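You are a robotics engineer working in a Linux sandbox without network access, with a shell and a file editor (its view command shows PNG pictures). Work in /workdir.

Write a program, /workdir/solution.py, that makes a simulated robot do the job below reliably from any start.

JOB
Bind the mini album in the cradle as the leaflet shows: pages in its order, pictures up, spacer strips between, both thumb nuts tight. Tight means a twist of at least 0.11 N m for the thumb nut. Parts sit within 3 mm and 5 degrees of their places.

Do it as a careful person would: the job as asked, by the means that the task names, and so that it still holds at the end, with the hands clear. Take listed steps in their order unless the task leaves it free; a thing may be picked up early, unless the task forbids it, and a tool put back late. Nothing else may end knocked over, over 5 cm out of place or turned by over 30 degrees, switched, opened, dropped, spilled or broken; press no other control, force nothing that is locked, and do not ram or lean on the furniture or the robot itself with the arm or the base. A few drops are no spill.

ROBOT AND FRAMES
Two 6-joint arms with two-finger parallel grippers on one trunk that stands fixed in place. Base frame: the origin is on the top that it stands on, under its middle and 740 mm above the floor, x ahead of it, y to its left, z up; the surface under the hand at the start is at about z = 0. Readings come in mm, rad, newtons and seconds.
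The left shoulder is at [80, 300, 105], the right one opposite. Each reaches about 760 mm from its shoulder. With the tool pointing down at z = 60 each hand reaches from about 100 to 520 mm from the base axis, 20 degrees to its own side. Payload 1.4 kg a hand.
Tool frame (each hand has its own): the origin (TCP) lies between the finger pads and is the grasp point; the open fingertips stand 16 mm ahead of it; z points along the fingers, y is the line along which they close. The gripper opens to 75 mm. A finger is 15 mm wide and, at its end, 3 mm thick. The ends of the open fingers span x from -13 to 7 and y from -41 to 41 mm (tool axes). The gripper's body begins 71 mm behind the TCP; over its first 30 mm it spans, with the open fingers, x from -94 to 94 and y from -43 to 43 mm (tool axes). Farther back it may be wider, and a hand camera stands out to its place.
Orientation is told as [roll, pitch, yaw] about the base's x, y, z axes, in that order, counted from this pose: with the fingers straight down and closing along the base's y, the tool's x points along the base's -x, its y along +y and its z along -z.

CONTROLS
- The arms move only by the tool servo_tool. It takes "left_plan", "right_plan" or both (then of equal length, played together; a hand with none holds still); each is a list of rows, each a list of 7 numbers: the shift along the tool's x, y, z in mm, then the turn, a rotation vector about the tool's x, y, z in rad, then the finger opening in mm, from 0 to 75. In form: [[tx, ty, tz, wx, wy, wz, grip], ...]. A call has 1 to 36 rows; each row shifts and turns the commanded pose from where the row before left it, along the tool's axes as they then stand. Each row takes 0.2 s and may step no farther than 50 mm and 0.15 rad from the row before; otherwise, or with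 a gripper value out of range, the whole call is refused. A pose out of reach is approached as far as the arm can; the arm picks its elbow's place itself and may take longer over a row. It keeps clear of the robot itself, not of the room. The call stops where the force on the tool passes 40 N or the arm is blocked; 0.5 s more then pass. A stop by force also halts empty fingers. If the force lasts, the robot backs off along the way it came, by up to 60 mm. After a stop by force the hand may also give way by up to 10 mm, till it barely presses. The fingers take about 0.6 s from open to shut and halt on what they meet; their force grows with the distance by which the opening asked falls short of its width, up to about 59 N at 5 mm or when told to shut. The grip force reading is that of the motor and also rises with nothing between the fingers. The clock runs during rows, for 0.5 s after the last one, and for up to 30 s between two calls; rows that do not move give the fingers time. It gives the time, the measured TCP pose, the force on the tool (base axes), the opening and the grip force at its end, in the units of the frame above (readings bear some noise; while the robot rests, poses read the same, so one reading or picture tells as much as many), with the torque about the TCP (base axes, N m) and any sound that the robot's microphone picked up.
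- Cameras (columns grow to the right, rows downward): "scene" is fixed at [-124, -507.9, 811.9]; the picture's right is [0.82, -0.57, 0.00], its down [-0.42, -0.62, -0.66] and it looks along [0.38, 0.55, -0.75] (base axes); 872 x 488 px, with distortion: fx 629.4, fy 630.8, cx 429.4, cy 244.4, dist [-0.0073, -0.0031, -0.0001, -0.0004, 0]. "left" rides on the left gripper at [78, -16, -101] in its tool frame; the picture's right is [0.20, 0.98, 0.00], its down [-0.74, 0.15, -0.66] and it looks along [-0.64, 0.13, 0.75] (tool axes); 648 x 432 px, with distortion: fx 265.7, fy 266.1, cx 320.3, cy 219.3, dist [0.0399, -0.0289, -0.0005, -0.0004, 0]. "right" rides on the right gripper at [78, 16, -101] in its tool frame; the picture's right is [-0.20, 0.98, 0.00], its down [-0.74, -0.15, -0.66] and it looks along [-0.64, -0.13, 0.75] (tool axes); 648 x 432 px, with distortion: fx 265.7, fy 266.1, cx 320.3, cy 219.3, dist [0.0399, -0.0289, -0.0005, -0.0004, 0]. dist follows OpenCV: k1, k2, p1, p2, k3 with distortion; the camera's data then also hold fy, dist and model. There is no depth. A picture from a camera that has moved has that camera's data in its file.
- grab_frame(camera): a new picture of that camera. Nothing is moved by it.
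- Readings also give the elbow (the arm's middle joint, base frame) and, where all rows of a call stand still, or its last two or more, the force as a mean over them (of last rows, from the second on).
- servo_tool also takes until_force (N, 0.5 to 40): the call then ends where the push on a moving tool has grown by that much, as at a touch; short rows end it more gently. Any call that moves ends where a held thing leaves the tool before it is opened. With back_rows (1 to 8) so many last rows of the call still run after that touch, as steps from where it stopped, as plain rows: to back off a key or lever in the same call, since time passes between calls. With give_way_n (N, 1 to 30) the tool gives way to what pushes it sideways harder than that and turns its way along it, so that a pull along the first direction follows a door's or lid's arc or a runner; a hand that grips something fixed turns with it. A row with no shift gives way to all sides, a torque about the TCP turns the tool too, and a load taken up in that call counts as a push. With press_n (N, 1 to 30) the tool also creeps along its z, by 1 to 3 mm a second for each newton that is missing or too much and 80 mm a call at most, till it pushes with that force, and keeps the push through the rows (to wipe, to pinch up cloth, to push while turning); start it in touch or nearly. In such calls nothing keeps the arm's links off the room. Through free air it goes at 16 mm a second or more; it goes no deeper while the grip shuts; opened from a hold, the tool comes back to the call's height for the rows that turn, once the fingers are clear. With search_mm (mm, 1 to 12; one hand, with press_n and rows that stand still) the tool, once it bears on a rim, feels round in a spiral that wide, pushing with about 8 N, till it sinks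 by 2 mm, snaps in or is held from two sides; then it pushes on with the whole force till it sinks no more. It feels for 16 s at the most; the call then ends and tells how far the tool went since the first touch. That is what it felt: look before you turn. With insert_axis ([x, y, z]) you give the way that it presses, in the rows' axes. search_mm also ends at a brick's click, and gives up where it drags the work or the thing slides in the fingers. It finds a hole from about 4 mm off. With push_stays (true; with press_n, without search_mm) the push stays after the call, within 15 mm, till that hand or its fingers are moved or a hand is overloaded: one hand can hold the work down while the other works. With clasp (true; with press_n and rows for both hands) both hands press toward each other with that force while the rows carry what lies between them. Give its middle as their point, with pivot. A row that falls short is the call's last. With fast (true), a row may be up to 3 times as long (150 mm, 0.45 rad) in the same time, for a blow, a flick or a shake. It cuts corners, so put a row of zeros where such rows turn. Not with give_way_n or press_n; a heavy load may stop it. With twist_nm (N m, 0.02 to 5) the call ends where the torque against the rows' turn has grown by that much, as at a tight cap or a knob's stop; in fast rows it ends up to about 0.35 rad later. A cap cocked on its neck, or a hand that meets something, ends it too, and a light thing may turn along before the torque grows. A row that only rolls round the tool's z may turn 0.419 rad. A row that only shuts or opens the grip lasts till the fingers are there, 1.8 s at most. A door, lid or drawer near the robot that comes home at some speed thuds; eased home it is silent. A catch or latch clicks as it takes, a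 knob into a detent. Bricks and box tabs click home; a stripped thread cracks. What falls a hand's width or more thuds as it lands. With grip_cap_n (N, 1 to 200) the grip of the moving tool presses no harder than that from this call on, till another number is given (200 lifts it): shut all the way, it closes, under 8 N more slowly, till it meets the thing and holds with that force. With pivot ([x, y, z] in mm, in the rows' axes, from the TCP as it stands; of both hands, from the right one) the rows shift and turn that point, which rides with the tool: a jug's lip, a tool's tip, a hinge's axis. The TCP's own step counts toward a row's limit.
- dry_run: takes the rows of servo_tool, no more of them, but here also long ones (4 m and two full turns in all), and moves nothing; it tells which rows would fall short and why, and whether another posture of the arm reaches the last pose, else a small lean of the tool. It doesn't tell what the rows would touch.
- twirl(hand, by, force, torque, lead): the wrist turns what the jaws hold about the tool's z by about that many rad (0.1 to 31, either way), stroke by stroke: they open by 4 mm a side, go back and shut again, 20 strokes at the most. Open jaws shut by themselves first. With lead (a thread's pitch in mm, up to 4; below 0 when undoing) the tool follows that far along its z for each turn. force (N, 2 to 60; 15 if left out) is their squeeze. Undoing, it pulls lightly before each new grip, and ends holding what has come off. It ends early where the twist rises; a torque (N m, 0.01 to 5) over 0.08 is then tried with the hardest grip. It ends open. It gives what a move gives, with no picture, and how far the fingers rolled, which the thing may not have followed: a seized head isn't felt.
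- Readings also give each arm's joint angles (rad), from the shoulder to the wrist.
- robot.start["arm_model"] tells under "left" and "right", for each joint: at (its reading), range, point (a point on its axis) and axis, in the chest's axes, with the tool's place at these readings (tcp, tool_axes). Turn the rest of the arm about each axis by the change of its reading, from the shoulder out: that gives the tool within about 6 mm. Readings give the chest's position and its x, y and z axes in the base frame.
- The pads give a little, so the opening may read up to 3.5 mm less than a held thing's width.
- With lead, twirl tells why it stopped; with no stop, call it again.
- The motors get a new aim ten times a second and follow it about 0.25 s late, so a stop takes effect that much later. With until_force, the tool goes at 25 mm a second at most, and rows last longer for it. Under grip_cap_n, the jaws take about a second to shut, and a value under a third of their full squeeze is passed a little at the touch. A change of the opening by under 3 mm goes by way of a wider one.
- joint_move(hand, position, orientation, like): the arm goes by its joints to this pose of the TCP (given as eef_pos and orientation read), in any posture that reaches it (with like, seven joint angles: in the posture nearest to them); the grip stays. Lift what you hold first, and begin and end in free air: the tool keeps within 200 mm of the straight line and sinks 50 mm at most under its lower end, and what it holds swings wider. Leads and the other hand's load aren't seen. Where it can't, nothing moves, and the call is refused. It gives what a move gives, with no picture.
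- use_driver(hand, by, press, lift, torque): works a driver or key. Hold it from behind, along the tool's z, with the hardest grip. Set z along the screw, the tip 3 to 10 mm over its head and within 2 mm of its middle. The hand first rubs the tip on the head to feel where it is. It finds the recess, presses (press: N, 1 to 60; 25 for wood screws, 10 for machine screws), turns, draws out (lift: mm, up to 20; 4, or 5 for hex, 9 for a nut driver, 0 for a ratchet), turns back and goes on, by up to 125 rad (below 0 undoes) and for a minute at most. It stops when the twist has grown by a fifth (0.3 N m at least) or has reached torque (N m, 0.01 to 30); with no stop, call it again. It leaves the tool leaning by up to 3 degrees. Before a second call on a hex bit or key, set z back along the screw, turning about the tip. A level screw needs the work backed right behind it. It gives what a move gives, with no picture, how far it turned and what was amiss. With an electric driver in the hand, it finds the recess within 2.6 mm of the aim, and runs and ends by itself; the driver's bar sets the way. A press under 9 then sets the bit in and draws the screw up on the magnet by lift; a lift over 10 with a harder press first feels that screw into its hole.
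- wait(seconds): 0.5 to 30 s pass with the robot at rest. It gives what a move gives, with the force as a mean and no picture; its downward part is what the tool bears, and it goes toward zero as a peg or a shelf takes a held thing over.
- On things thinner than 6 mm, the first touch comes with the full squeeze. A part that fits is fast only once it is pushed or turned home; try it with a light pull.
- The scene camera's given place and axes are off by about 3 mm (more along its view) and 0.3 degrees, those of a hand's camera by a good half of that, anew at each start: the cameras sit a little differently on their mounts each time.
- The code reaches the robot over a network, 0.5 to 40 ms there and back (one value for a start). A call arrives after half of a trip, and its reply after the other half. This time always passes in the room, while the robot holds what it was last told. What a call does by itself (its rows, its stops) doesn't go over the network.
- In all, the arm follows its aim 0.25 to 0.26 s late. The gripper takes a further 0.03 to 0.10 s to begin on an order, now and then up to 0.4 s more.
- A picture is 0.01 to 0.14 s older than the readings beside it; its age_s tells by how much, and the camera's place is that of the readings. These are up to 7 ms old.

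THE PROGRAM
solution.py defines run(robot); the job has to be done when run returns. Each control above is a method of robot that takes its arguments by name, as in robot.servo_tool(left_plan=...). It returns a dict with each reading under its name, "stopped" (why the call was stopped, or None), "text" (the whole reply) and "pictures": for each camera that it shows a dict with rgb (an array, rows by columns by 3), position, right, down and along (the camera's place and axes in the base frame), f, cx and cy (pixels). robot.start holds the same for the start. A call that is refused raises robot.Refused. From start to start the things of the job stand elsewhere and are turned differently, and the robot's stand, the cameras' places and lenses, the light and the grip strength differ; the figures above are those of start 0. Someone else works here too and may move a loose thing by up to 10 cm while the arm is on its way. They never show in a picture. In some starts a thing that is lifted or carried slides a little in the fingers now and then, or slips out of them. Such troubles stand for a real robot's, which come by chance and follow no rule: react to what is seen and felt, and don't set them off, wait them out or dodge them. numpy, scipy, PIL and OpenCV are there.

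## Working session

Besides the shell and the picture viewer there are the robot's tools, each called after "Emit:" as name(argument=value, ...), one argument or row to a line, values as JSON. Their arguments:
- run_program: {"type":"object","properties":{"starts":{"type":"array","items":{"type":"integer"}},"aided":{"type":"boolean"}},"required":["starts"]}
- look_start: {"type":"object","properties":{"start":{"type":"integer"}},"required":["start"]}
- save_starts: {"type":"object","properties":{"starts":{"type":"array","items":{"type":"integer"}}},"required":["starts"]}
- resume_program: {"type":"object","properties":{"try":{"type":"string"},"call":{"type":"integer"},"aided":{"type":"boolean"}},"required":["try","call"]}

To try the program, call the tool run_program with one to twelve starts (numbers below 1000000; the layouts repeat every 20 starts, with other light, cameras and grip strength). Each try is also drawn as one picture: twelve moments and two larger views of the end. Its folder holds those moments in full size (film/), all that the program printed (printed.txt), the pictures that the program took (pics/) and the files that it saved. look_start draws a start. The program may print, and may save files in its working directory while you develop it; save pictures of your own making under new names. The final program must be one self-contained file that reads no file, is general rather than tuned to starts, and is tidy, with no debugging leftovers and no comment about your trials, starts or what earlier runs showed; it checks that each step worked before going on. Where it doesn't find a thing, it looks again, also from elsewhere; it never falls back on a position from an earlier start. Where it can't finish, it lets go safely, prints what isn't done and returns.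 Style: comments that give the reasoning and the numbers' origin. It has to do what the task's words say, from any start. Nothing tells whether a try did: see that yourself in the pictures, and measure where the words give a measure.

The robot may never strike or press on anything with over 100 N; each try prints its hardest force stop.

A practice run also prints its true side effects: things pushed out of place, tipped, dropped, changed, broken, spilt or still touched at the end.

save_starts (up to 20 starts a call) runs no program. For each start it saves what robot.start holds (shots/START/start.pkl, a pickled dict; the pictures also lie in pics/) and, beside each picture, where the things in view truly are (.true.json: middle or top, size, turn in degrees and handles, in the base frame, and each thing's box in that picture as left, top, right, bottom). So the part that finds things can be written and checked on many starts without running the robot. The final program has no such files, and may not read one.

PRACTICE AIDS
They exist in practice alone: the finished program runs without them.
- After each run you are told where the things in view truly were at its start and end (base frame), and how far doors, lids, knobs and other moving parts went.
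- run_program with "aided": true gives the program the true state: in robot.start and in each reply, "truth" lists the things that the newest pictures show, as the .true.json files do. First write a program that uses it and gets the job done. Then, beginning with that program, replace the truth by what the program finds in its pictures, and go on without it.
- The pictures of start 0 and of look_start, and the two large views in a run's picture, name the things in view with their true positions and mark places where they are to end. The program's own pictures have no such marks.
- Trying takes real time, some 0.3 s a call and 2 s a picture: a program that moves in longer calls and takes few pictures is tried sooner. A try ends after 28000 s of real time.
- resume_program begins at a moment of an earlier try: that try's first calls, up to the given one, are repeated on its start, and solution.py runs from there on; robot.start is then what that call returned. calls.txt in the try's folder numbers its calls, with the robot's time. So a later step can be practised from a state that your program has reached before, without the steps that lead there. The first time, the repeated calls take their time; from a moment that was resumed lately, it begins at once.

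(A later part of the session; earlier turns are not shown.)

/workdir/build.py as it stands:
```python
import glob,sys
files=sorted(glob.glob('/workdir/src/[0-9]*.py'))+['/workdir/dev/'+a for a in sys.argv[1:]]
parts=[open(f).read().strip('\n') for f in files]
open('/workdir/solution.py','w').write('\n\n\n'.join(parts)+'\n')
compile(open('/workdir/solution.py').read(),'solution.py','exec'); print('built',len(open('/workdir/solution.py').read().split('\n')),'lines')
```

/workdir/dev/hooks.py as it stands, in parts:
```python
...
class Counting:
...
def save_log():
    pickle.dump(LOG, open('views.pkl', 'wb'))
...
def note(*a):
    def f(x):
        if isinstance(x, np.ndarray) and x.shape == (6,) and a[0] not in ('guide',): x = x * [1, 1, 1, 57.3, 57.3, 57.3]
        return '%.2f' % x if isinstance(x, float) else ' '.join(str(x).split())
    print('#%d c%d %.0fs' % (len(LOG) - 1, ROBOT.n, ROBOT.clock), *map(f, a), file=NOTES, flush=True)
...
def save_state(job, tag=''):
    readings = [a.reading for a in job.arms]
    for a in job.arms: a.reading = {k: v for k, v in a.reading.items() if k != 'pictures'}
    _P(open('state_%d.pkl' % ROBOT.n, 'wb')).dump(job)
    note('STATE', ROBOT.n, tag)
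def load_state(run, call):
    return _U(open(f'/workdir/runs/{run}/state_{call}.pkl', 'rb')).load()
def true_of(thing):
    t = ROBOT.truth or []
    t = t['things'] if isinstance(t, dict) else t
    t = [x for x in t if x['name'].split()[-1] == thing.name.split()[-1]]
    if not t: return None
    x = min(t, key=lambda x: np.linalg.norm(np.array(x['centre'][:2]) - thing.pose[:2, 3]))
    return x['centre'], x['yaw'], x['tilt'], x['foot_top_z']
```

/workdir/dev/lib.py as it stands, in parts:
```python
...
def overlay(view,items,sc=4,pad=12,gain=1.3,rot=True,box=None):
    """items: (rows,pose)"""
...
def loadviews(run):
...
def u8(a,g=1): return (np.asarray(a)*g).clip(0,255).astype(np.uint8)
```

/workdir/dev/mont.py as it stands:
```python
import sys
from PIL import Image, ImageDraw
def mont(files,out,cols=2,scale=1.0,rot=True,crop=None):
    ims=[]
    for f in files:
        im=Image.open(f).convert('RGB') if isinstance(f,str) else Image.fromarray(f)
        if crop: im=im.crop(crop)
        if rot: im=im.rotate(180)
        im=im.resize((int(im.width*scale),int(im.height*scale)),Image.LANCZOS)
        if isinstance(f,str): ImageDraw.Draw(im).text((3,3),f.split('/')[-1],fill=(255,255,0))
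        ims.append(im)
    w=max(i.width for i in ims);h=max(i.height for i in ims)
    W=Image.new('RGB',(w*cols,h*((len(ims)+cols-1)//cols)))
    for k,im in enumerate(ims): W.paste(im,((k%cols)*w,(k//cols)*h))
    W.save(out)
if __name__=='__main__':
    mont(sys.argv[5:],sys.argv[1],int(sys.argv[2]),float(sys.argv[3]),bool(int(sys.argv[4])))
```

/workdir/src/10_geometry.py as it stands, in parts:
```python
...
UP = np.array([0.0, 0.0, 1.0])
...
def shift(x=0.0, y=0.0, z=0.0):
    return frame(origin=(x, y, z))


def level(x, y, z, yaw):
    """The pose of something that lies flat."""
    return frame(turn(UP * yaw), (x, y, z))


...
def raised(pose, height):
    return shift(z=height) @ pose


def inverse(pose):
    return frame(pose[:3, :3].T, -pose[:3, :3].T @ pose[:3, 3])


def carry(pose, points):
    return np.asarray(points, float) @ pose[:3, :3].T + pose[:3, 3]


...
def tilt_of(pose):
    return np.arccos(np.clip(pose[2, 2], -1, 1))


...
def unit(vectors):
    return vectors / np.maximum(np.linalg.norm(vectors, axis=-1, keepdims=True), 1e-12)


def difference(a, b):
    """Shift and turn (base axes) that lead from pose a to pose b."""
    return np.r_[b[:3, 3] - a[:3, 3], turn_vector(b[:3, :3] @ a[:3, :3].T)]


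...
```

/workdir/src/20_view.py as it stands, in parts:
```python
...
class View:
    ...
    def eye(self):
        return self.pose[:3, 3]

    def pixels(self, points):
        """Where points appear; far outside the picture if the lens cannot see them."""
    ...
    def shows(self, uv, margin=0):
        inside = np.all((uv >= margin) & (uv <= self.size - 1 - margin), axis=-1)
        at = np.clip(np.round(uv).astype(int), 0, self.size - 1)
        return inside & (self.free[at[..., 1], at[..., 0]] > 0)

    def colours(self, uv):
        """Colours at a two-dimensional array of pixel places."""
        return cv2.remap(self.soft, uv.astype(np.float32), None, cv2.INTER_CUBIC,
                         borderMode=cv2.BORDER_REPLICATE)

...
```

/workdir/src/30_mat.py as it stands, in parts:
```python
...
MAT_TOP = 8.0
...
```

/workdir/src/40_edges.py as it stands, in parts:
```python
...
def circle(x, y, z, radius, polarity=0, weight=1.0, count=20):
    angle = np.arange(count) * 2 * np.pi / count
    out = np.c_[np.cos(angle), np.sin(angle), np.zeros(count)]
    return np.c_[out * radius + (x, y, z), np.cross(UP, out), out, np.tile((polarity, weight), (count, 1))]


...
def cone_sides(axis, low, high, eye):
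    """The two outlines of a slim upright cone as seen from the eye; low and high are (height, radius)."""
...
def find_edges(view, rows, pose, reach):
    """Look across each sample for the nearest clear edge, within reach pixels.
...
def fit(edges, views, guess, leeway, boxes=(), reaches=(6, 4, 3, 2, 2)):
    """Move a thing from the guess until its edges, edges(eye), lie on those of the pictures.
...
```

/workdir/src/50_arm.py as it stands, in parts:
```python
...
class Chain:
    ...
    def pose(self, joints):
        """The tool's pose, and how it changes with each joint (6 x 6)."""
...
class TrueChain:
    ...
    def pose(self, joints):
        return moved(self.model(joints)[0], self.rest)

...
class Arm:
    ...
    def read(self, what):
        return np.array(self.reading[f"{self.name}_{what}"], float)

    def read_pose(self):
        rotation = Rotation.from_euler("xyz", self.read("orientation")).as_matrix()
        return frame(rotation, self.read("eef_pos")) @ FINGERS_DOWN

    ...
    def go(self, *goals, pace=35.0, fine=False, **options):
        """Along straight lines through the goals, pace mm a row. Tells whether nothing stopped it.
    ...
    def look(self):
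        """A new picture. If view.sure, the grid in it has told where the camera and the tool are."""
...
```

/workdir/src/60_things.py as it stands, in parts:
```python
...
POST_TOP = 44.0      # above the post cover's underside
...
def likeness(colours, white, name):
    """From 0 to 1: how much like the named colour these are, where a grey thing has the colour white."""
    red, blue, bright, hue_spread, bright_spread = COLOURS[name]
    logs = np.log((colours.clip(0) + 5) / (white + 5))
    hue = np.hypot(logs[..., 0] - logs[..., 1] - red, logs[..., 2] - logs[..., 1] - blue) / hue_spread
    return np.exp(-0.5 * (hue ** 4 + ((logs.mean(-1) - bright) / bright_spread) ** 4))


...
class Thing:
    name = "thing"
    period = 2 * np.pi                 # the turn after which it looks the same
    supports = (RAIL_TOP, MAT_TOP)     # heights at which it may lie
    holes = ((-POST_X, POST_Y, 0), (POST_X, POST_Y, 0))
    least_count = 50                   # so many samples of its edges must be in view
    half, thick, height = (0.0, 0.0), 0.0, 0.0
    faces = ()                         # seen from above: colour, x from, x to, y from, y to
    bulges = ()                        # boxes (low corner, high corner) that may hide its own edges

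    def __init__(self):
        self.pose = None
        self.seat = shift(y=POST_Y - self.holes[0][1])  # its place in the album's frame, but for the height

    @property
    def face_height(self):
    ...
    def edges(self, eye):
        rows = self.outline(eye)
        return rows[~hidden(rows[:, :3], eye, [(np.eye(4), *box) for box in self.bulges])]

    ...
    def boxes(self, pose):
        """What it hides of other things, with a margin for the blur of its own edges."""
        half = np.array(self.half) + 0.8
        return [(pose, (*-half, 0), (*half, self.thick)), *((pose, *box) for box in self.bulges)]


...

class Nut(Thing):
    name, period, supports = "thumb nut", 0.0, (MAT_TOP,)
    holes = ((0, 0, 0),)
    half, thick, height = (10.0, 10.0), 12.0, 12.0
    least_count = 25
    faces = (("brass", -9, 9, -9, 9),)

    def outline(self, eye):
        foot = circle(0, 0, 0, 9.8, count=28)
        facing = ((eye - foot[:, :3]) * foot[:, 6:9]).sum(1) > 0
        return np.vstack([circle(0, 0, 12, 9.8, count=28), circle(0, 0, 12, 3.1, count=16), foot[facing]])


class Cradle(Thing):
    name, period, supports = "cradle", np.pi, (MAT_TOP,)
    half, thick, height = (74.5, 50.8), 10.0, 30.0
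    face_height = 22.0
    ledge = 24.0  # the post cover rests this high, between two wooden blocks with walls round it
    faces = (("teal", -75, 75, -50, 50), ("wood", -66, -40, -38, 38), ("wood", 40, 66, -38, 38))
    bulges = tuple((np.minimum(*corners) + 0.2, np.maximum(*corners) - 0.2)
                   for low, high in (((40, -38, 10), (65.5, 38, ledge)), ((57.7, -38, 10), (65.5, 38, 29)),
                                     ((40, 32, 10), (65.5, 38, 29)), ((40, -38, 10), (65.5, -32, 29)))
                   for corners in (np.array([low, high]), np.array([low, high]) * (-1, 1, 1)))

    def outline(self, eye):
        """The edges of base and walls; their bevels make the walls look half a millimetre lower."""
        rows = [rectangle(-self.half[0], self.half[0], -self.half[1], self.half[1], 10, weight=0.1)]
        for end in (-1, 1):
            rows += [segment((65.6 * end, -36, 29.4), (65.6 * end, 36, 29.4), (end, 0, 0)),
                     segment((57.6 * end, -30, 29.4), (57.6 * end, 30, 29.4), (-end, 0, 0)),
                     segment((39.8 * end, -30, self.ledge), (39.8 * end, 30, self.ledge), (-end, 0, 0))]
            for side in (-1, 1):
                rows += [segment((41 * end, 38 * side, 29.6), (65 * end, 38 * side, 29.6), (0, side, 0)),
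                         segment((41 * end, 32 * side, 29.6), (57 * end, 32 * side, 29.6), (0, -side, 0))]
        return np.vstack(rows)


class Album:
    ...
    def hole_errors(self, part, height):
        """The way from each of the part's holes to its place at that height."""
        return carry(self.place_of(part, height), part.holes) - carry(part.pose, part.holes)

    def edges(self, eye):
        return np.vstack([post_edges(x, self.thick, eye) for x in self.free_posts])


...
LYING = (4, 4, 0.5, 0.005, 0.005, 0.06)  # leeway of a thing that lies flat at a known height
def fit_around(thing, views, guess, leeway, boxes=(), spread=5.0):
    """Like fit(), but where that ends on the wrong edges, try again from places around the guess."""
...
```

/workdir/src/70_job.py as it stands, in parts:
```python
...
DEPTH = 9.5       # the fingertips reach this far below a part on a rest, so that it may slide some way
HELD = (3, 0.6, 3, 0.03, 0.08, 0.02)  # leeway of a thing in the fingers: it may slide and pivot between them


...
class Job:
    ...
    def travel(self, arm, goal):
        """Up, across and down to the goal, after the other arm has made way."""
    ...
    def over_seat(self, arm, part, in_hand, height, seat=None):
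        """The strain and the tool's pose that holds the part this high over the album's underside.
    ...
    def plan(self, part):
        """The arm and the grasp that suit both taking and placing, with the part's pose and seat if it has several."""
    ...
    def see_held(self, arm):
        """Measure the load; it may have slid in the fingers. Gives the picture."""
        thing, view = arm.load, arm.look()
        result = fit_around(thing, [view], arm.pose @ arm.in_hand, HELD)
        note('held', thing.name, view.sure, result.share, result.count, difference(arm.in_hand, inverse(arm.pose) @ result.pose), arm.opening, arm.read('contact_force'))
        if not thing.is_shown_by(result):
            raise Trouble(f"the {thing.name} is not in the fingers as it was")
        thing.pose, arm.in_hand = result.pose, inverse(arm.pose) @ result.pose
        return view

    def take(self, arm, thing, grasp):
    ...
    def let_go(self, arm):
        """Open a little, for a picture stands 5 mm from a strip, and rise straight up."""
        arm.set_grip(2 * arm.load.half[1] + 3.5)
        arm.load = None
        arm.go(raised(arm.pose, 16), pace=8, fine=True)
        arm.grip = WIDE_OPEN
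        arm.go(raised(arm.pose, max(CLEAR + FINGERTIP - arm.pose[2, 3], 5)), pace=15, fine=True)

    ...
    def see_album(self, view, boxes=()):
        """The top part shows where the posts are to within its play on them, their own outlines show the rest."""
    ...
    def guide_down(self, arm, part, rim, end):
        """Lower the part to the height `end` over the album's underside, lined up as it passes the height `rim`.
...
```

```bash
cd /workdir; tail -8 runs/016_start1/notes.txt | cut -c1-200; cat > dev/nut0.py <<'E'
def run(robot):
    global ROBOT
    ROBOT = Counting(robot, 340)
    job = load_state('016_start1', 340)
    try:
        for a in job.arms: a.reading = robot.start
        nut = job.nuts[0]
        cost, arm, grasp, nut.pose, nut.seat = job.plan(nut)
        note('PLAN', arm.name, cost, grasp[:3, 0], nut.pose[:3, 3], nut.seat[:3, 3])
        job.take(arm, nut, grasp)
        aside = job.over_seat(arm, nut, arm.in_hand, POST_TOP + 18)[1]
        job.travel(arm, shift(*job.album.pose[:2, 1] * -35) @ aside)
        job.see_album(job.see_held(arm), nut.boxes(nut.pose))
        arm.go(aside, job.over_seat(arm, nut, arm.in_hand, POST_TOP + 7)[1], pace=20)
        job.guide_down(arm, nut, POST_TOP, lambda: POST_TOP - 7)
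        for k in range(3):
            arm.go(raised(arm.pose, -1), fine=True, until_force=20)
            job.see_held(arm)
            note('down', job.album.hole_errors(nut, 0))
        save_state(job, 'on post')
        job.let_go(arm)
        view = arm.look()
        r = fit_around(nut, [view], nut.pose, (1, 1, 3, .05, .05, .01))
        note('free', r.share, r.count, (inverse(job.album.pose) @ r.pose)[:3, 3], tilt_of(r.pose))
        nut.pose = r.pose
        note('TRUE', true_of(nut))
        save_state(job, 'let go')
    except Exception:
        print(traceback.format_exc()[-600:])
    save_log()
E
python build.py hooks.py nut0.py
```

```text
#147 c334 338s held patterned cover True 0.86 160 [ 0.01 -0. 0.02 -0.02 -0.01 0.01] 59.10 [-0.1 0.3 1.6]
#147 c334 338s guide [ 0. -0.29 -45.43 0.03 -0.11 -45.38] False
#148 c336 339s held patterned cover True 0.89 160 [ 0.02 -0.01 -0.02 -0.05 0.03 0.01] 59.10 [0.6 0.9 1.7]
#148 c336 339s guide [ 0.53 0.24 -40.4 0.55 0.38 -40.36] False
#149 c340 342s seated 0.89 206 [-0.57 -0.28 -0.44 2.09 -0.63 -0.13]
#149 c340 342s album True 0.89 206 0.70 40 [-0.18 -0.12 -0. -0.01 0.01 -0.07] [0.34 0.21]
#149 c340 342s TRUE ([248.0, 68.0, 54.0], -9.0, 0, [32.0, 76.0]) [247.59 68.29 64.23]
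#149 c340 342s STATE 340 end
built 1435 lines
```

Emit:
resume_program(
  try="016_start1",
  call=340,
  aided=true,
)

```text
start 1: the program ran to its end; ended at 354 s after 5 calls; force stops 0; side effects: none; picture: runs/017_start1/film.png
truly, at the start (base frame, mm): binding cradle middle [248.0, 68.0, 23.0], turned 171.0 degrees; post cover middle [225.0, -245.0, 42.0], turned -90.0 degrees; spacer strip middle [182.0, -95.0, 22.0], turned -89.0 degrees; album page middle [335.0, 231.0, 23.0], turned -87.0 degrees; spacer strip middle [236.0, -95.0, 22.0], turned -92.0 degrees; album page middle [225.0, 381.0, 23.0], turned -89.0 degrees; spacer strip middle [290.0, -95.0, 22.0], turned -90.0 degrees; album page middle [335.0, 381.0, 23.0], turned -91.0 degrees; spacer strip middle [344.0, -95.0, 22.0], turned -88.0 degrees; album page middle [225.0, 231.0, 23.0], turned -93.0 degrees; spacer strip middle [398.0, -95.0, 22.0], turned -91.0 degrees; patterned cover middle [335.0, -245.0, 22.0], turned -92.0 degrees; thumb nut middle [360.0, 105.0, 14.0], turned 90.0 degrees; thumb nut middle [360.0, 35.0, 14.0], turned 90.0 degrees; drying rest middle [280.0, -245.0, 14.0], turned -90.0 degrees; drying rest middle [280.0, 235.0, 14.0], turned -90.0 degrees
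truly, at the end (base frame, mm): binding cradle middle [248.0, 68.0, 23.0], turned 171.0 degrees; post cover middle [248.0, 68.0, 54.0], turned -9.0 degrees; spacer strip middle [251.0, 87.0, 37.0], turned 171.0 degrees; album page middle [251.0, 68.0, 42.0], turned -9.0 degrees; spacer strip middle [250.0, 87.0, 56.0], turned -9.0 degrees; album page middle [252.0, 68.0, 48.0], turned -9.0 degrees; spacer strip middle [250.0, 87.0, 50.0], turned -9.0 degrees; album page middle [252.0, 68.0, 54.0], turned -9.0 degrees; spacer strip middle [250.0, 88.0, 43.0], turned -9.0 degrees; album page middle [252.0, 67.0, 60.0], turned -9.0 degrees; spacer strip middle [250.0, 87.0, 62.0], turned -9.0 degrees; patterned cover middle [247.0, 68.0, 65.0], turned -9.0 degrees; thumb nut middle [360.0, 105.0, 14.0], turned 90.0 degrees; thumb nut middle [360.0, 35.0, 14.0], turned 90.0 degrees; project board middle [290.0, 70.0, 4.0], turned -90.0 degrees; drying rest middle [280.0, 235.0, 14.0], turned -90.0 degrees
Traceback (most recent call last):
  File "solution.py", line 1414, in run
    job.take(arm, nut, grasp)
    ~~~~~~~~^^^^^^^^^^^^^^^^^
  File "solution.py", line 1225, in take
    self.see_lying(arm, thing)
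    ~~~~~~~~~~~~~~^^^^^^^^^^^^
  File "solution.py", line 1199, in see_lying
    raise Trouble(f"the {thing.name} is no longer where it was")
<run_path>.Trouble: the thumb nut is no longer where it was
```

```bash
cd /workdir; cat runs/017_start1/notes.txt | cut -c1-200; cd dev; cat > v.py <<'E'
from lib import *
V=loadviews('017_start1')
ims=[]
for v in V:
    n=Nut(); 
    t=[x for x in (v.truth or []) if 'nut' in x['name']]
    print(v.where,v.sure,v.tool[:3,3],[x['centre'] for x in t])
    ims.append(u8(v.rgb[::-1,::-1],1.2))
cv2.imwrite('/tmp/a.png',np.hstack(ims)[...,::-1])
E
python v.py
```

```text
#-1 c340 0s PLAN left 0.01 [-1. 0. 0.] [360.47 105.47 7.73] [-35. 19. 0.]
#0 c343 352s lying thumb nut True 0.81 57 [ 0.08 0.36 -0.05 0.01 0. -0. ]
#1 c345 354s lying thumb nut True 0.60 57 [-0.17 0.07 0. -0.01 -0.01 -0. ]
see_lying<take True [360.4  105.77  65.21] [[360.0, 105.0, 14.0], [360.0, 35.0, 14.0]]
see_lying<take True [360.08 105.7   31.44] [[360.0, 105.0, 14.0], [360.0, 35.0, 14.0]]
```

View /tmp/a.png

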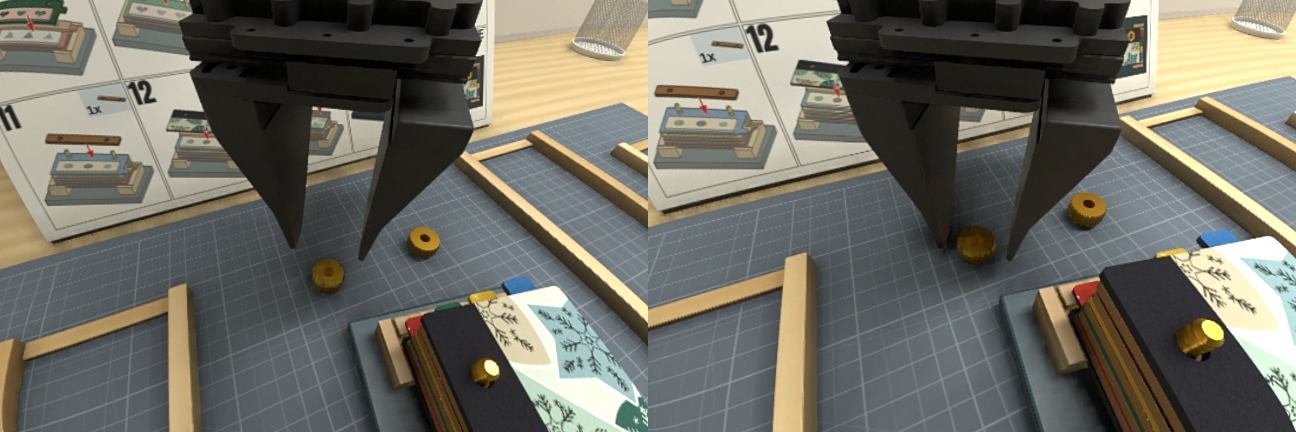

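```bash
cd /workdir/dev; cat > v.py <<'E'
from lib import *
V=loadviews('017_start1')
ims=[]
for v in V:
    for T in (level(360.47,105.7,8,0),level(360.47,35.6,8,0)):
        n=Nut(); r=fit(n.edges,[v],T,LYING); print(r.share,r.pose[:3,3])
        c=v.pixels(r.pose[:3,3]+[0,0,6]).astype(int)
        box=(c[0]-32,c[1]-32,c[0]+32,c[1]+32)
        ims.append(np.vstack([overlay(v,[(n.edges(carry(inverse(r.pose),v.eye)),r.pose)],5,box=box,gain=2),overlay(v,[(n.edges(carry(inverse(r.pose),v.eye)),r.pose@shift(50))],5,box=box,gain=2)]))
cv2.imwrite('/tmp/a.png',np.hstack(ims)[...,::-1])
E
python v.py
```

```text
0.8421052631578947 [360.34 105.93   7.96]
0.8771929824561403 [360.76  35.6    7.93]
0.5964912280701754 [359.85 105.85   8.02]
0.8823529411764706 [360.73  35.71   7.95]
```

View /tmp/a.png

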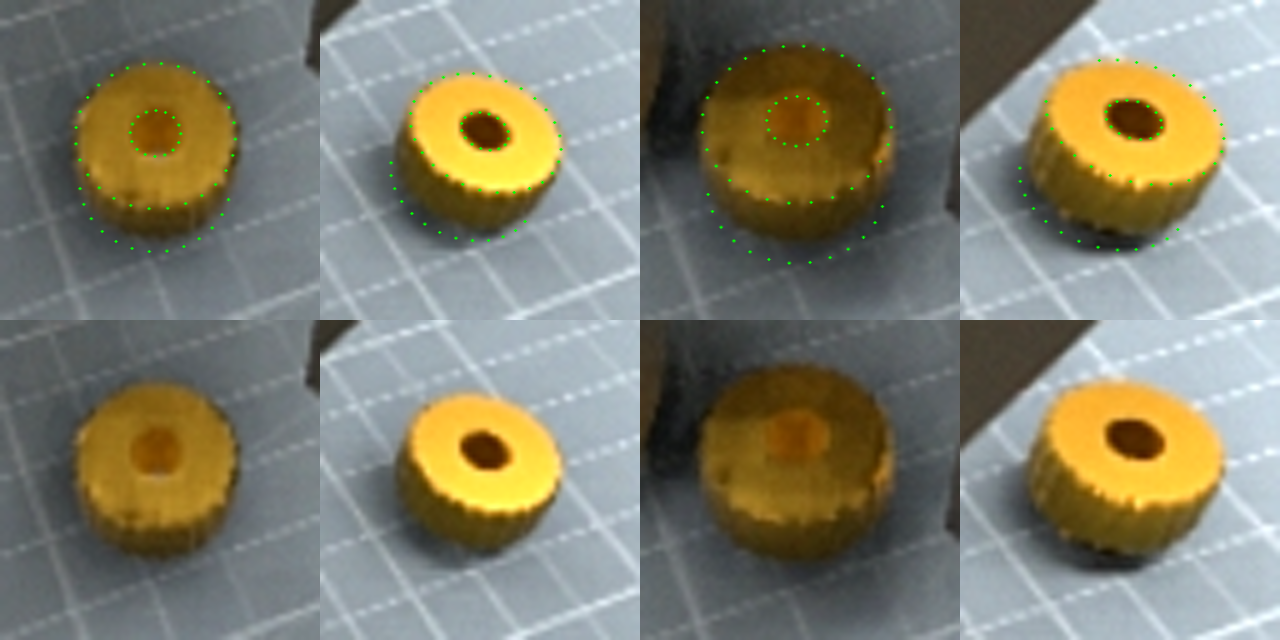

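```bash
cd /workdir/dev; cat > nutdim.py <<'E'
from lib import *
A={k:[] for k in ('far','near','hole','foot')}
for r in ['016_start1','016_start3','016_start7','016_start13']:
    V=loadviews(r); mat=V[10].mat
    for v in V[11:]:
        if not v.sure: continue
        for y in (35,-35):
            T=mat@level(70,y,0,0); eye=carry(inverse(T),v.eye)
            if np.linalg.norm(eye)>190 or not v.shows(v.pixels(T[:3,3]+[[0,0,6],[12,0,6],[-12,0,6],[0,12,6],[0,-12,6]]),10).all(): continue
            if likeness(v.colours(v.pixels(T[:3,3]+[0,0,12]+6.5*unit(np.r_[eye[:2],0]))[None,None]),v.mat_colour,'brass').item()<.3: continue
            top=circle(0,0,12,9.8,count=40); f=((eye-top[:,:3])*top[:,6:9]).sum(1)>0
            for name,rows in dict(far=top[~f],near=top[f],hole=circle(0,0,12,3.1),foot=circle(0,0,4,9.8,count=40)[f]).items():
                rows,n,found,steep=find_edges(v,rows,T,2.5)
                P=carry(T,rows[:,:3]); uv=v.pixels(P); e=((found-uv)*n).sum(1)
                jo=((v.pixels(P+.05*rows[:,6:9]@T[:3,:3].T)-uv)*n).sum(1)/.05
                jz=((v.pixels(P+.05*UP)-uv)*n).sum(1)/.05
                A[name].append(np.c_[e,jo,jz,steep])
for k,a in A.items():
    n=len(a); a=np.vstack(a); ok=a[:,3]>3; b=a[ok]; x=np.zeros(2)
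    for _ in range(10):
        w=1/(1+((b[:,0]-b[:,1:3]@x)/.4)**2); x=np.linalg.lstsq(b[:,1:3]*w[:,None],b[:,0]*w,rcond=None)[0]
    print(k,n,ok.mean().round(2),'dr,dz',x,np.median(np.abs(b[:,0]-b[:,1:3]@x)).round(2),np.median(a[:,3]).round())
E
python nutdim.py
```

```text
Traceback (most recent call last):
  File "/workdir/dev/nutdim.py", line 19, in <module>
    n=len(a); a=np.vstack(a); ok=a[:,3]>3; b=a[ok]; x=np.zeros(2)
                ~~~~~~~~~^^^
ValueError: need at least one array to concatenate
```

```bash
cd /workdir/dev; sed -i 's/>190/>250/' nutdim.py; python nutdim.py
```

```text
far 253 1.0 dr,dz [ 0.08 -0.3 ] 0.21 17.0
near 253 1.0 dr,dz [ 0.14 -0.45] 0.41 19.0
hole 253 1.0 dr,dz [-0.04  0.27] 0.19 25.0
foot 253 0.99 dr,dz [-0.07 -0.37] 0.3 14.0
```

```bash
cd /workdir; python - <<'E'
s=open('src/60_things.py').read()
a=s.index('class Nut'); b=s.index('class Cradle')
s=s[:a]+'''class Nut(Thing):
    """A knurled head, 20 mm across and 8 mm high, on a narrow collar."""

    name, period, supports = "thumb nut", 0.0, (MAT_TOP,)
    holes = ((0, 0, 0),)
    half, thick, height = (10.0, 10.0), 12.0, 12.0
    least_count = 25
    faces = (("brass", -9, 9, -9, 9),)

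    def outline(self, eye):
        foot = circle(0, 0, 3.7, 9.75, count=32)
        facing = ((eye - foot[:, :3]) * foot[:, 6:9]).sum(1) > 0
        return np.vstack([circle(0, 0, 11.7, 9.9, count=32), circle(0, 0, 12, 3.05, count=12), foot[facing],
                          cone_sides((0, 0), (4, 9.85), (11.5, 9.85), eye)])


'''+s[b:]
open('src/60_things.py','w').write(s)
E
python build.py hooks.py nut0.py
```

```text
built 1438 lines
```

Emit:
resume_program(
  try="016_start1",
  call=340,
  aided=true,
)

```text
start 1: the program ran to its end; ended at 384 s after 63 calls; force stops 0; side effects: album nut0 is still touched; picture: runs/018_start1/film.png
truly, at the start (base frame, mm): binding cradle middle [248.0, 68.0, 23.0], turned 171.0 degrees; post cover middle [225.0, -245.0, 42.0], turned -90.0 degrees; spacer strip middle [182.0, -95.0, 22.0], turned -89.0 degrees; album page middle [335.0, 231.0, 23.0], turned -87.0 degrees; spacer strip middle [236.0, -95.0, 22.0], turned -92.0 degrees; album page middle [225.0, 381.0, 23.0], turned -89.0 degrees; spacer strip middle [290.0, -95.0, 22.0], turned -90.0 degrees; album page middle [335.0, 381.0, 23.0], turned -91.0 degrees; spacer strip middle [344.0, -95.0, 22.0], turned -88.0 degrees; album page middle [225.0, 231.0, 23.0], turned -93.0 degrees; spacer strip middle [398.0, -95.0, 22.0], turned -91.0 degrees; patterned cover middle [335.0, -245.0, 22.0], turned -92.0 degrees; thumb nut middle [360.0, 105.0, 14.0], turned 90.0 degrees; thumb nut middle [360.0, 35.0, 14.0], turned 90.0 degrees; drying rest middle [280.0, -245.0, 14.0], turned -90.0 degrees; drying rest middle [280.0, 235.0, 14.0], turned -90.0 degrees
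truly, at the end (base frame, mm): binding cradle middle [248.0, 68.0, 23.0], turned 171.0 degrees; post cover middle [249.0, 67.0, 54.0], turned -9.0 degrees; spacer strip middle [252.0, 86.0, 37.0], turned 171.0 degrees; album page middle [254.0, 66.0, 42.0], turned -9.0 degrees; spacer strip middle [252.0, 85.0, 56.0], turned -9.0 degrees; album page middle [254.0, 66.0, 48.0], turned -9.0 degrees; spacer strip middle [252.0, 86.0, 50.0], turned -9.0 degrees; album page middle [254.0, 66.0, 54.0], turned -9.0 degrees; spacer strip middle [252.0, 86.0, 43.0], turned -9.0 degrees; album page middle [254.0, 66.0, 60.0], turned -9.0 degrees; spacer strip middle [252.0, 86.0, 62.0], turned -9.0 degrees; patterned cover middle [249.0, 66.0, 65.0], turned -9.0 degrees; thumb nut middle [217.0, 91.0, 80.0], turned 73.0 degrees; thumb nut middle [360.0, 35.0, 14.0], turned 90.0 degrees; project board middle [290.0, 70.0, 4.0], turned -90.0 degrees; drying rest middle [280.0, 235.0, 14.0], turned -90.0 degrees
Traceback (most recent call last):
  File "solution.py", line 1422, in run
    job.guide_down(arm, nut, POST_TOP, lambda: POST_TOP - 7)
    ~~~~~~~~~~~~~~^^^^^^^^^^^^^^^^^^^^^^^^^^^^^^^^^^^^^^^^^^
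  File "solution.py", line 1291, in guide_down
    raise Trouble(f"the {part.name} caught on its way down")
<run_path>.Trouble: the thumb nut caught on its way down
```

```bash
cd /workdir; cat runs/018_start1/notes.txt | cut -c1-200
```

```text
#-1 c340 0s PLAN left 0.01 [-1. 0. 0.] [360.47 105.47 7.73] [-35. 19. 0.]
#0 c343 352s lying thumb nut True 0.87 69 [-0.21 0. 0.01 -0. 0.01 0. ]
#1 c345 354s lying thumb nut True 0.90 69 [ 0.07 0.31 0.03 -0.01 -0.01 -0. ]
#1 c345 354s grasp error [ 0.11 1.2 -4.72]
#2 c347 355s lying thumb nut True 0.85 60 [-0.19 -0.06 0.05 -0. -0.01 -0. ]
#2 c347 355s grasp error [ 0.2 0.97 -0.4 ]
#2 c348 356s shut 18.40 31.3
#3 c350 358s held thumb nut True 0.72 32 [-0.1 0.03 -0.39 0.05 0.13 -0. ] 18.40 [ 1. -0.5 -3.2]
#4 c352 360s held thumb nut True 0.82 33 [ 0.71 0.12 -0.59 0.17 3.59 0. ] 18.40 [ 2.1 -1.7 0. ]
#4 c352 360s album True 0.83 161 0.93 40 [-0.1 -0.02 0. 0.01 0. 0.34] [ 0.64 -0.06]
#5 c354 362s held thumb nut True 0.67 33 [ 0.7 -0.14 -0.58 -0.24 1.39 0.02] 18.40 [ 2.4 -4.2 1. ]
#5 c354 362s guide [ 2.5 -0.63 -51.69] False
#6 c356 363s held thumb nut True 0.88 33 [ 0.43 0.01 -0.56 0.02 0.38 -0. ] 18.40 [ 3. -4.8 2. ]
#6 c356 363s guide [ 0.34 0.13 -48.32] False
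#7 c358 364s held thumb nut True 0.82 33 [ 0.29 -0.02 -0.35 0. 0.35 -0. ] 18.40 [ 0.8 -2.6 1.5]
#7 c358 364s guide [ -1.12 -0.17 -47.03] False
#8 c360 364s held thumb nut True 0.85 33 [ 0.19 -0.02 -0.28 -0.04 0.03 0. ] 18.40 [ 3.2 -4.2 5.4]
#8 c360 364s guide [ -0.59 -0.83 -45.97] False
#9 c362 365s held thumb nut True 0.85 33 [ 0.17 -0.02 -0.22 -0.02 0.17 0. ] 18.40 [0.4 1.3 3.1]
#9 c362 365s guide [ -0.4 -0.97 -46.18] False
#10 c364 366s held thumb nut True 0.82 33 [ 0.11 -0.02 -0.2 0.01 -0.04 -0. ] 18.40 [ 1. -1.1 7.1]
#10 c364 366s guide [ -0.22 -1.02 -46.28] False
#11 c366 367s held thumb nut True 0.82 33 [ 0.11 -0.06 -0.15 -0.03 -0.05 0. ] 18.40 [ 3.2 -1. 7.3]
#11 c366 367s guide [ 0.02 -1.07 -46.39] False
#12 c368 368s held thumb nut True 0.82 33 [ 0.14 -0.02 -0.16 0. 0.18 -0. ] 18.40 [-1.3 3.8 6.4]
#12 c368 368s guide [ 0.3 -1.11 -46.51] False
#13 c370 369s held thumb nut True 0.88 33 [ 0.15 0.01 -0.17 -0.11 0.07 0.01] 18.40 [-0.2 1.5 1.6]
#13 c370 369s guide [ 0.86 -1.44 -46.56] False
#14 c372 370s held thumb nut True 0.88 33 [ 0.08 -0.1 -0.05 -0.03 0.36 0. ] 18.40 [ 2.2 -2. 13.1]
#14 c372 370s guide [ 1.44 -1.46 -45.19] True
#15 c374 371s held thumb nut True 0.87 31 [ 0.13 -0.09 -0.15 0.04 0.26 -0.01] 18.40 [-2.7 4.4 1.9]
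#15 c374 371s guide [ 1.6 -1.43 -45.38] False
#16 c376 372s held thumb nut True 0.87 31 [ 0.18 -0.03 -0.22 0.03 0.13 -0. ] 18.40 [ 3. -1.9 5.1]
#16 c376 372s guide [ 1.74 -1.56 -45.6 ] False
#17 c378 372s held thumb nut True 0.84 31 [ 0.08 -0. -0.21 0.09 -0.1 -0.01] 18.40 [0.5 0.9 4.3]
#17 c378 372s guide [ 1.77 -1.58 -45.82] False
#18 c380 373s held thumb nut True 0.84 31 [-0. -0.05 0.04 0.04 0.07 -0. ] 18.40 [ 2.4 -0.7 5.4]
#18 c380 373s guide [ 1.79 -1.54 -45.77] False
#19 c382 374s held thumb nut True 0.84 31 [ 0.06 0. -0.05 0.09 -0.02 -0.01] 18.40 [ 1.8 -1.1 5.1]
#19 c382 374s guide [ 1.82 -1.59 -45.81] False
#20 c384 375s held thumb nut True 0.84 31 [-0.04 -0.01 0.01 0.04 -0.02 -0. ] 18.40 [-2.4 4.7 2.9]
#20 c384 375s guide [ 1.76 -1.53 -45.82] False
#21 c386 376s held thumb nut True 0.87 31 [-0.07 -0.11 0.09 -0.1 -0.07 0.01] 18.40 [-2.2 5.3 2.2]
#21 c386 376s guide [ 1.75 -1.39 -45.74] False
#22 c388 377s held thumb nut True 0.87 31 [ 0.06 -0.04 -0.04 0.02 0.19 -0. ] 18.40 [-0.7 2.9 4.4]
#22 c388 377s guide [ 1.8 -1.39 -45.75] False
#23 c390 378s held thumb nut True 0.84 31 [-0.05 -0.01 0.03 0.06 -0.06 -0.01] 18.40 [ 0.3 -0.2 6.5]
#23 c390 378s guide [ 1.73 -1.33 -45.72] False
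#24 c392 378s held thumb nut True 0.84 31 [ 0.14 0. -0.17 0.07 0.07 -0.01] 18.40 [-0.1 1.8 5.8]
#24 c392 378s guide [ 1.77 -1.43 -45.87] False
#25 c394 379s held thumb nut True 0.84 31 [ 0.03 0. -0.01 0.05 0.06 -0.01] 18.40 [0.1 0.6 8. ]
#25 c394 379s guide [ 1.74 -1.45 -45.88] False
#26 c396 380s held thumb nut True 0.84 31 [ 0.03 -0.03 0.05 0.02 0.26 -0. ] 18.40 [-1.3 1.7 8.4]
#26 c396 380s guide [ 1.73 -1.41 -45.81] True
#27 c398 381s held thumb nut True 0.87 31 [-0.07 0.01 0.06 0.05 -0.04 -0.01] 18.40 [-3.8 5.8 1.7]
#27 c398 381s guide [ 1.54 -1.29 -45.82] False
#28 c400 382s held thumb nut True 0.84 31 [-0.04 -0.05 0.08 -0.04 0.01 0.01] 18.40 [-0.2 0.7 3.8]
#28 c400 382s guide [ 1.54 -1.23 -45.73] False
#29 c402 383s held thumb nut True 0.84 31 [-0.01 -0.02 0.05 0.03 0.06 -0. ] 18.40 [-3. 4. 5.7]
#29 c402 383s guide [ 1.53 -1.2 -45.66] False
```

```bash
cd /workdir/dev; cat > v.py <<'E'
from lib import *
V=loadviews('018_start1')
ims=[]; n=Nut()
H=V[3].in_hand; print(H)
for k in (3,4,6,9,14):
    v=V[k]; T=v.tool@H
    r=fit(n.edges,[v],T,(.05,.3,3,.02,.02,.01)); print(r.share,r.count,difference(H,inverse(v.tool)@r.pose))
    c=v.pixels(r.pose[:3,3]+[0,0,6]).astype(int)
    box=(c[0]-36,c[1]-60,c[0]+36,c[1]+36)
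    ims.append(np.vstack([overlay(v,[(n.edges(carry(inverse(r.pose),v.eye)),r.pose)],4,box=box,gain=2),overlay(v,[(n.edges(carry(inverse(r.pose),v.eye)),r.pose@shift(0,80))],4,box=box,gain=2)]))
cv2.imwrite('/tmp/a.png',np.hstack(ims)[...,::-1])
E
python v.py
```

```text
[[-1.    0.    0.   -0.05]
 [ 0.    1.    0.    0.  ]
 [ 0.    0.   -1.   18.16]
 [ 0.    0.    0.    1.  ]]
0.8064516129032258 31 [-0.    0.02 -0.53  0.   -0.    0.  ]
0.6666666666666666 33 [ 0.    0.11 -0.66  0.01  0.   -0.  ]
0.6875 32 [ 0.    0.06 -0.36  0.   -0.   -0.  ]
0.78125 32 [ 0.    0.07 -0.4   0.   -0.    0.  ]
0.84375 32 [ 0.    0.03 -0.37  0.   -0.    0.  ]
```

View /tmp/a.png

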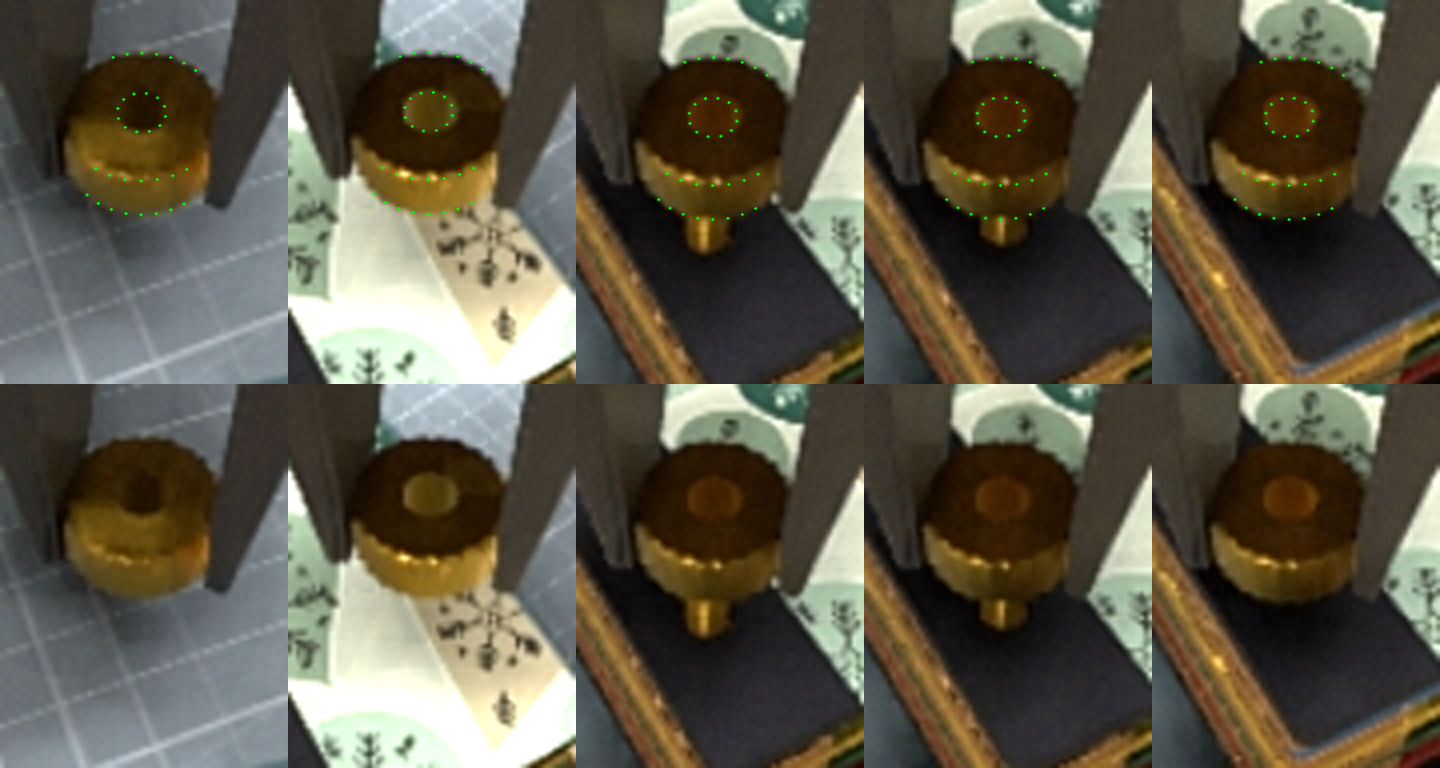

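```bash
cd /workdir; python - <<'E'
s=open('src/60_things.py').read()
s=s.replace('''    least_count = 50                   # so many samples of its edges must be in view
''','''    least_count = 50                   # so many samples of its edges must be in view
    slip = (3, 0.6, 3, 0.03, 0.08, 0.02)  # leeway in the fingers: it may slide and pivot between them
''')
s=s.replace('''    least_count = 25
''','''    least_count = 22
    slip = (0.02, 0.3, 3, 0.002, 0.002, 0.002)  # it is too small to show its distance, and slides only downward
''')
s=s.replace("circle(0, 0, 11.7, 9.9, count=32)","circle(0, 0, 11.8, 9.95, count=32)")
open('src/60_things.py','w').write(s)
s=open('src/70_job.py').read()
s=s.replace("arm.pose @ arm.in_hand, HELD)","arm.pose @ arm.in_hand, thing.slip)")
s=s.replace("HELD = (3, 0.6, 3, 0.03, 0.08, 0.02)  # leeway of a thing in the fingers: it may slide and pivot between them\n","")
open('src/70_job.py','w').write(s)
E
cat > dev/nut0.py <<'E'
def see_free(job, arm, nut):
    view = arm.look()
    r = fit_around(nut, [view], nut.pose, (.02, .02, 3, .002, .002, .01))
    note('free', r.share, r.count, (inverse(job.album.pose) @ r.pose)[:3, 3], (inverse(job.album.pose) @ arm.pose)[:3, 3], arm.opening, arm.joints, arm.read('contact_force'), arm.read('moment'))
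    nut.pose = r.pose
    note('TRUE', true_of(nut))
def run(robot):
    global ROBOT
    ROBOT = Counting(robot, 340)
    job = load_state('016_start1', 340)
    try:
        for a in job.arms: a.reading = robot.start
        nut = job.nuts[0]
        cost, arm, grasp, nut.pose, nut.seat = job.plan(nut)
        note('PLAN', arm.name, cost, grasp[:3, 0], nut.pose[:3, 3], nut.seat[:3, 3])
        job.take(arm, nut, grasp)
        aside = job.over_seat(arm, nut, arm.in_hand, POST_TOP + 18)[1]
        job.travel(arm, shift(*job.album.pose[:2, 1] * -35) @ aside)
        job.see_album(job.see_held(arm), nut.boxes(nut.pose))
        arm.go(aside, job.over_seat(arm, nut, arm.in_hand, POST_TOP + 7)[1], pace=20)
        job.guide_down(arm, nut, POST_TOP, lambda: POST_TOP - 2)
        for k in range(2):
            arm.go(raised(arm.pose, -1), fine=True, until_force=20)
            job.see_held(arm)
            note('down', job.album.hole_errors(nut, 0))
        save_state(job, 'on post')
        for k in range(4):
            arm.reading = ROBOT.twirl(hand=arm.name, by=6.28, force=15, lead=1.0)
            arm.command, arm.grip = arm.read_pose(), arm.opening
            see_free(job, arm, nut)
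    except Exception:
        print(traceback.format_exc()[-600:])
    save_log()
E
python build.py hooks.py nut0.py
```

```text
built 1442 lines
```

Emit:
resume_program(
  try="016_start1",
  call=340,
  aided=true,
)

```text
start 1: the program ran to its end; ended at 447 s after 32 calls; force stops 0; side effects: album front is still touched; album nut0 is still touched; picture: runs/019_start1/film.png
truly, at the start (base frame, mm): binding cradle middle [248.0, 68.0, 23.0], turned 171.0 degrees; post cover middle [225.0, -245.0, 42.0], turned -90.0 degrees; spacer strip middle [182.0, -95.0, 22.0], turned -89.0 degrees; album page middle [335.0, 231.0, 23.0], turned -87.0 degrees; spacer strip middle [236.0, -95.0, 22.0], turned -92.0 degrees; album page middle [225.0, 381.0, 23.0], turned -89.0 degrees; spacer strip middle [290.0, -95.0, 22.0], turned -90.0 degrees; album page middle [335.0, 381.0, 23.0], turned -91.0 degrees; spacer strip middle [344.0, -95.0, 22.0], turned -88.0 degrees; album page middle [225.0, 231.0, 23.0], turned -93.0 degrees; spacer strip middle [398.0, -95.0, 22.0], turned -91.0 degrees; patterned cover middle [335.0, -245.0, 22.0], turned -92.0 degrees; thumb nut middle [360.0, 105.0, 14.0], turned 90.0 degrees; thumb nut middle [360.0, 35.0, 14.0], turned 90.0 degrees; drying rest middle [280.0, -245.0, 14.0], turned -90.0 degrees; drying rest middle [280.0, 235.0, 14.0], turned -90.0 degrees
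truly, at the end (base frame, mm): binding cradle middle [248.0, 68.0, 23.0], turned 171.0 degrees; post cover middle [249.0, 68.0, 54.0], turned -9.0 degrees; spacer strip middle [252.0, 87.0, 37.0], turned 172.0 degrees; album page middle [253.0, 68.0, 42.0], turned -8.0 degrees; spacer strip middle [251.0, 87.0, 56.0], turned -8.0 degrees; album page middle [253.0, 67.0, 48.0], turned -8.0 degrees; spacer strip middle [251.0, 87.0, 50.0], turned -8.0 degrees; album page middle [253.0, 67.0, 54.0], turned -8.0 degrees; spacer strip middle [251.0, 87.0, 43.0], turned -8.0 degrees; album page middle [254.0, 67.0, 61.0], turned -9.0 degrees; patterned cover middle [248.0, 69.0, 66.0], turned -9.0 degrees; thumb nut middle [217.0, 92.0, 79.0], turned -65.0 degrees; thumb nut middle [360.0, 35.0, 14.0], turned 90.0 degrees; project board middle [290.0, 70.0, 4.0], turned -90.0 degrees; drying rest middle [280.0, 235.0, 14.0], turned -90.0 degrees; drying rest middle [290.0, -95.0, 14.0], turned -90.0 degrees
```

```bash
cd /workdir; cat runs/019_start1/notes.txt | cut -c1-500
```

```text
#-1 c340 0s PLAN left 0.01 [-1. 0. 0.] [360.47 105.47 7.73] [-35. 19. 0.]
#0 c343 352s lying thumb nut True 0.90 69 [-0.24 0.08 -0.01 -0. 0.01 0. ]
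#1 c345 354s lying thumb nut True 0.84 69 [ 0.24 0.36 0. -0. -0. -0. ]
#1 c345 354s grasp error [ 0.27 0.38 -4.93]
#2 c347 355s lying thumb nut True 0.73 63 [-0.35 -0.25 0.03 -0. -0. -0. ]
#2 c347 355s grasp error [0.07 0.07 1.26]
#3 c349 356s lying thumb nut True 0.84 61 [ 0.14 0.3 0.03 -0. -0.01 0. ]
#3 c349 356s grasp error [-0.34 0.72 0.86]
#3 c350 357s shut 18.90 30.6
#4 c352 359s held thumb nut True 0.76 34 [-0. 0.03 -0.16 0. 0. 0. ] 18.90 [ 0. -0.7 -3.1]
#5 c354 361s held thumb nut True 0.74 34 [-0. 0.04 0.09 0. -0. 0. ] 18.90 [ 3.2 -4.4 2.5]
#5 c354 361s album True 0.86 162 0.80 40 [-0.14 -0.04 0. 0. 0. 0.13] [ 0.57 -0.05]
#6 c356 363s held thumb nut True 0.68 34 [-0. 0. 0.06 0. -0. -0. ] 18.90 [ 3.1 -4.2 1.6]
#6 c356 363s guide [ -0.19 0.01 -50.27] False
#7 c358 364s held thumb nut True 0.71 34 [-0. 0. 0.02 0. 0. -0. ] 18.90 [ 3.1 -4.3 1.5]
#7 c358 364s guide [ 0.01 -0.28 -47.45] False
#8 c360 365s held thumb nut True 0.76 34 [-0. -0. -0.01 0. -0. -0. ] 18.90 [-0.2 0.3 0.7]
#8 c360 365s guide [ -0.11 0.1 -41.71] False
#9 c362 366s held thumb nut True 0.76 34 [-0. 0.02 -0.01 0. -0. -0. ] 18.90 [-0.7 1. 0. ]
#9 c362 366s down [[ -0.11 0.08 -41.68]]
#10 c364 367s held thumb nut True 0.76 34 [-0. 0.01 0.01 0. -0. -0. ] 18.90 [ 0. -0.9 4.9]
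#10 c364 367s down [[ -0.11 0.06 -41.61]]
#10 c364 367s STATE 364 on post
#10 c365 395s STOP twirl the arm has no room for the strokes
#10 c365 395s TEXT twirl clock: 394.7 left_eef_pos: [219.1, 89.3, 91.3] left_orientation: [0.002, -0.008, -3.091] left_contact_force: [1.4, -4.3, 0.6] left_moment: [-0.11, 0.02, 0.06] left_opening: 18.9 left_finger_force: 13.7 left_joint angles: [1.068, -0.103, 0.0, 2.058, 1.19, 1.562, -2.023] left_elbow: [54.9, 308.2, 367.1] right_eef_pos: [230.1, -369.2, 187.2] right_orientation: [-0.028, -0.098, -0.054] right_contact_f
#11 c366 395s free 0.81 31 [-34.89 18.95 39.61] [-34.15 18.87 56.47] 18.90 [ 1.07 -0.1 2.06 68.21 89.54 -115.86] [ 1.4 -4.3 0.6] [-0.11 0.02 0.06]
#11 c366 395s TRUE ([217.0, 92.0, 79.0], -44.0, 0, [73.0, 85.0])
#11 c367 417s STOP twirl the arm has no room for the strokes
#11 c367 417s TEXT twirl clock: 417.0 left_eef_pos: [213.7, 88.1, 90.4] left_orientation: [-0.005, 0.0, 3.135] left_contact_force: [3.6, -2.0, 2.1] left_moment: [0.01, 0.09, 0.01] left_opening: 18.8 left_finger_force: 12.4 left_joint angles: [1.094, -0.113, 0.0, 2.072, 1.189, 1.574, -2.054] left_elbow: [54.7, 307.6, 366.8] right_eef_pos: [230.0, -369.2, 187.2] right_orientation: [-0.028, -0.098, -0.054] right_contact_forc
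#12 c368 417s free 0.59 34 [-34.89 18.96 40.58] [-38.44 17.5 55.63] 18.80 [ 1.09 -0.11 2.07 68.15 90.14 -117.72] [ 3.6 -2. 2.1] [0.01 0.09 0.01]
#12 c368 417s TRUE ([216.0, 92.0, 79.0], -44.0, 0, [73.0, 85.0])
#12 c369 444s STOP twirl the grip shut on nothing
#12 c369 444s TEXT twirl clock: 444.3 left_eef_pos: [202.6, 89.8, 86.3] left_orientation: [-0.026, -0.025, 3.109] left_contact_force: [-0.2, 0.4, 1.7] left_mean force: [-0.16, 0.39, 0.85] left_moment: [-0.08, 0.04, 0.0] left_opening: 1.1 left_finger_force: 0.1 left_joint angles: [1.122, -0.113, 0.0, 2.084, 1.206, 1.56, -2.054] left_elbow: [56.4, 310.1, 366.9] right_eef_pos: [230.0, -369.2, 187.1] right_orientation: [-0.02
#13 c370 444s free 0.64 47 [-34.88 18.95 38.73] [-50.18 16.84 51.37] 1.10 [ 1.12 -0.11 2.08 69.15 89.42 -117.64] [-0.2 0.4 1.7] [-0.08 0.04 0. ]
#13 c370 444s TRUE ([217.0, 92.0, 79.0], -65.0, 0, [73.0, 85.0])
#13 c371 447s STOP twirl the jaws are shut, and hold nothing
#13 c371 447s TEXT twirl clock: 446.6 left_eef_pos: [202.6, 89.8, 86.3] left_orientation: [-0.026, -0.025, 3.109] left_contact_force: [-0.9, 0.4, 1.1] left_mean force: [-0.25, 0.25, 0.82] left_moment: [-0.05, -0.06, 0.02] left_opening: 1.1 left_finger_force: 0.0 left_joint angles: [1.122, -0.113, 0.0, 2.084, 1.206, 1.56, -2.054] left_elbow: [56.4, 310.1, 366.9] right_eef_pos: [230.0, -369.2, 187.1] right_orientation: [-0.
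#14 c372 447s free 0.59 46 [-34.88 18.95 38.71] [-50.16 16.83 51.41] 1.10 [ 1.12 -0.11 2.08 69.15 89.42 -117.64] [-0.9 0.4 1.1] [-0.05 -0.06 0.02]
#14 c372 447s TRUE ([217.0, 92.0, 79.0], -65.0, 0, [73.0, 85.0])
```

```bash
cd /workdir; ls runs/019_start1; tail -12 runs/019_start1/calls.txt | cut -c1-600; cat runs/019_start1/printed.txt | head
```

```text
calls.txt
film
film.png
notes.txt
pics
printed.txt
solution.py
state_364.pkl
views.pkl
361 366.0 s servo_tool
362 366.0 s grab_frame
363 366.8 s servo_tool
364 366.8 s grab_frame
365 394.7 s twirl
366 394.7 s grab_frame
367 417.0 s twirl
368 417.0 s grab_frame
369 444.3 s twirl
370 444.3 s grab_frame
371 446.6 s twirl
372 446.6 s grab_frame
```

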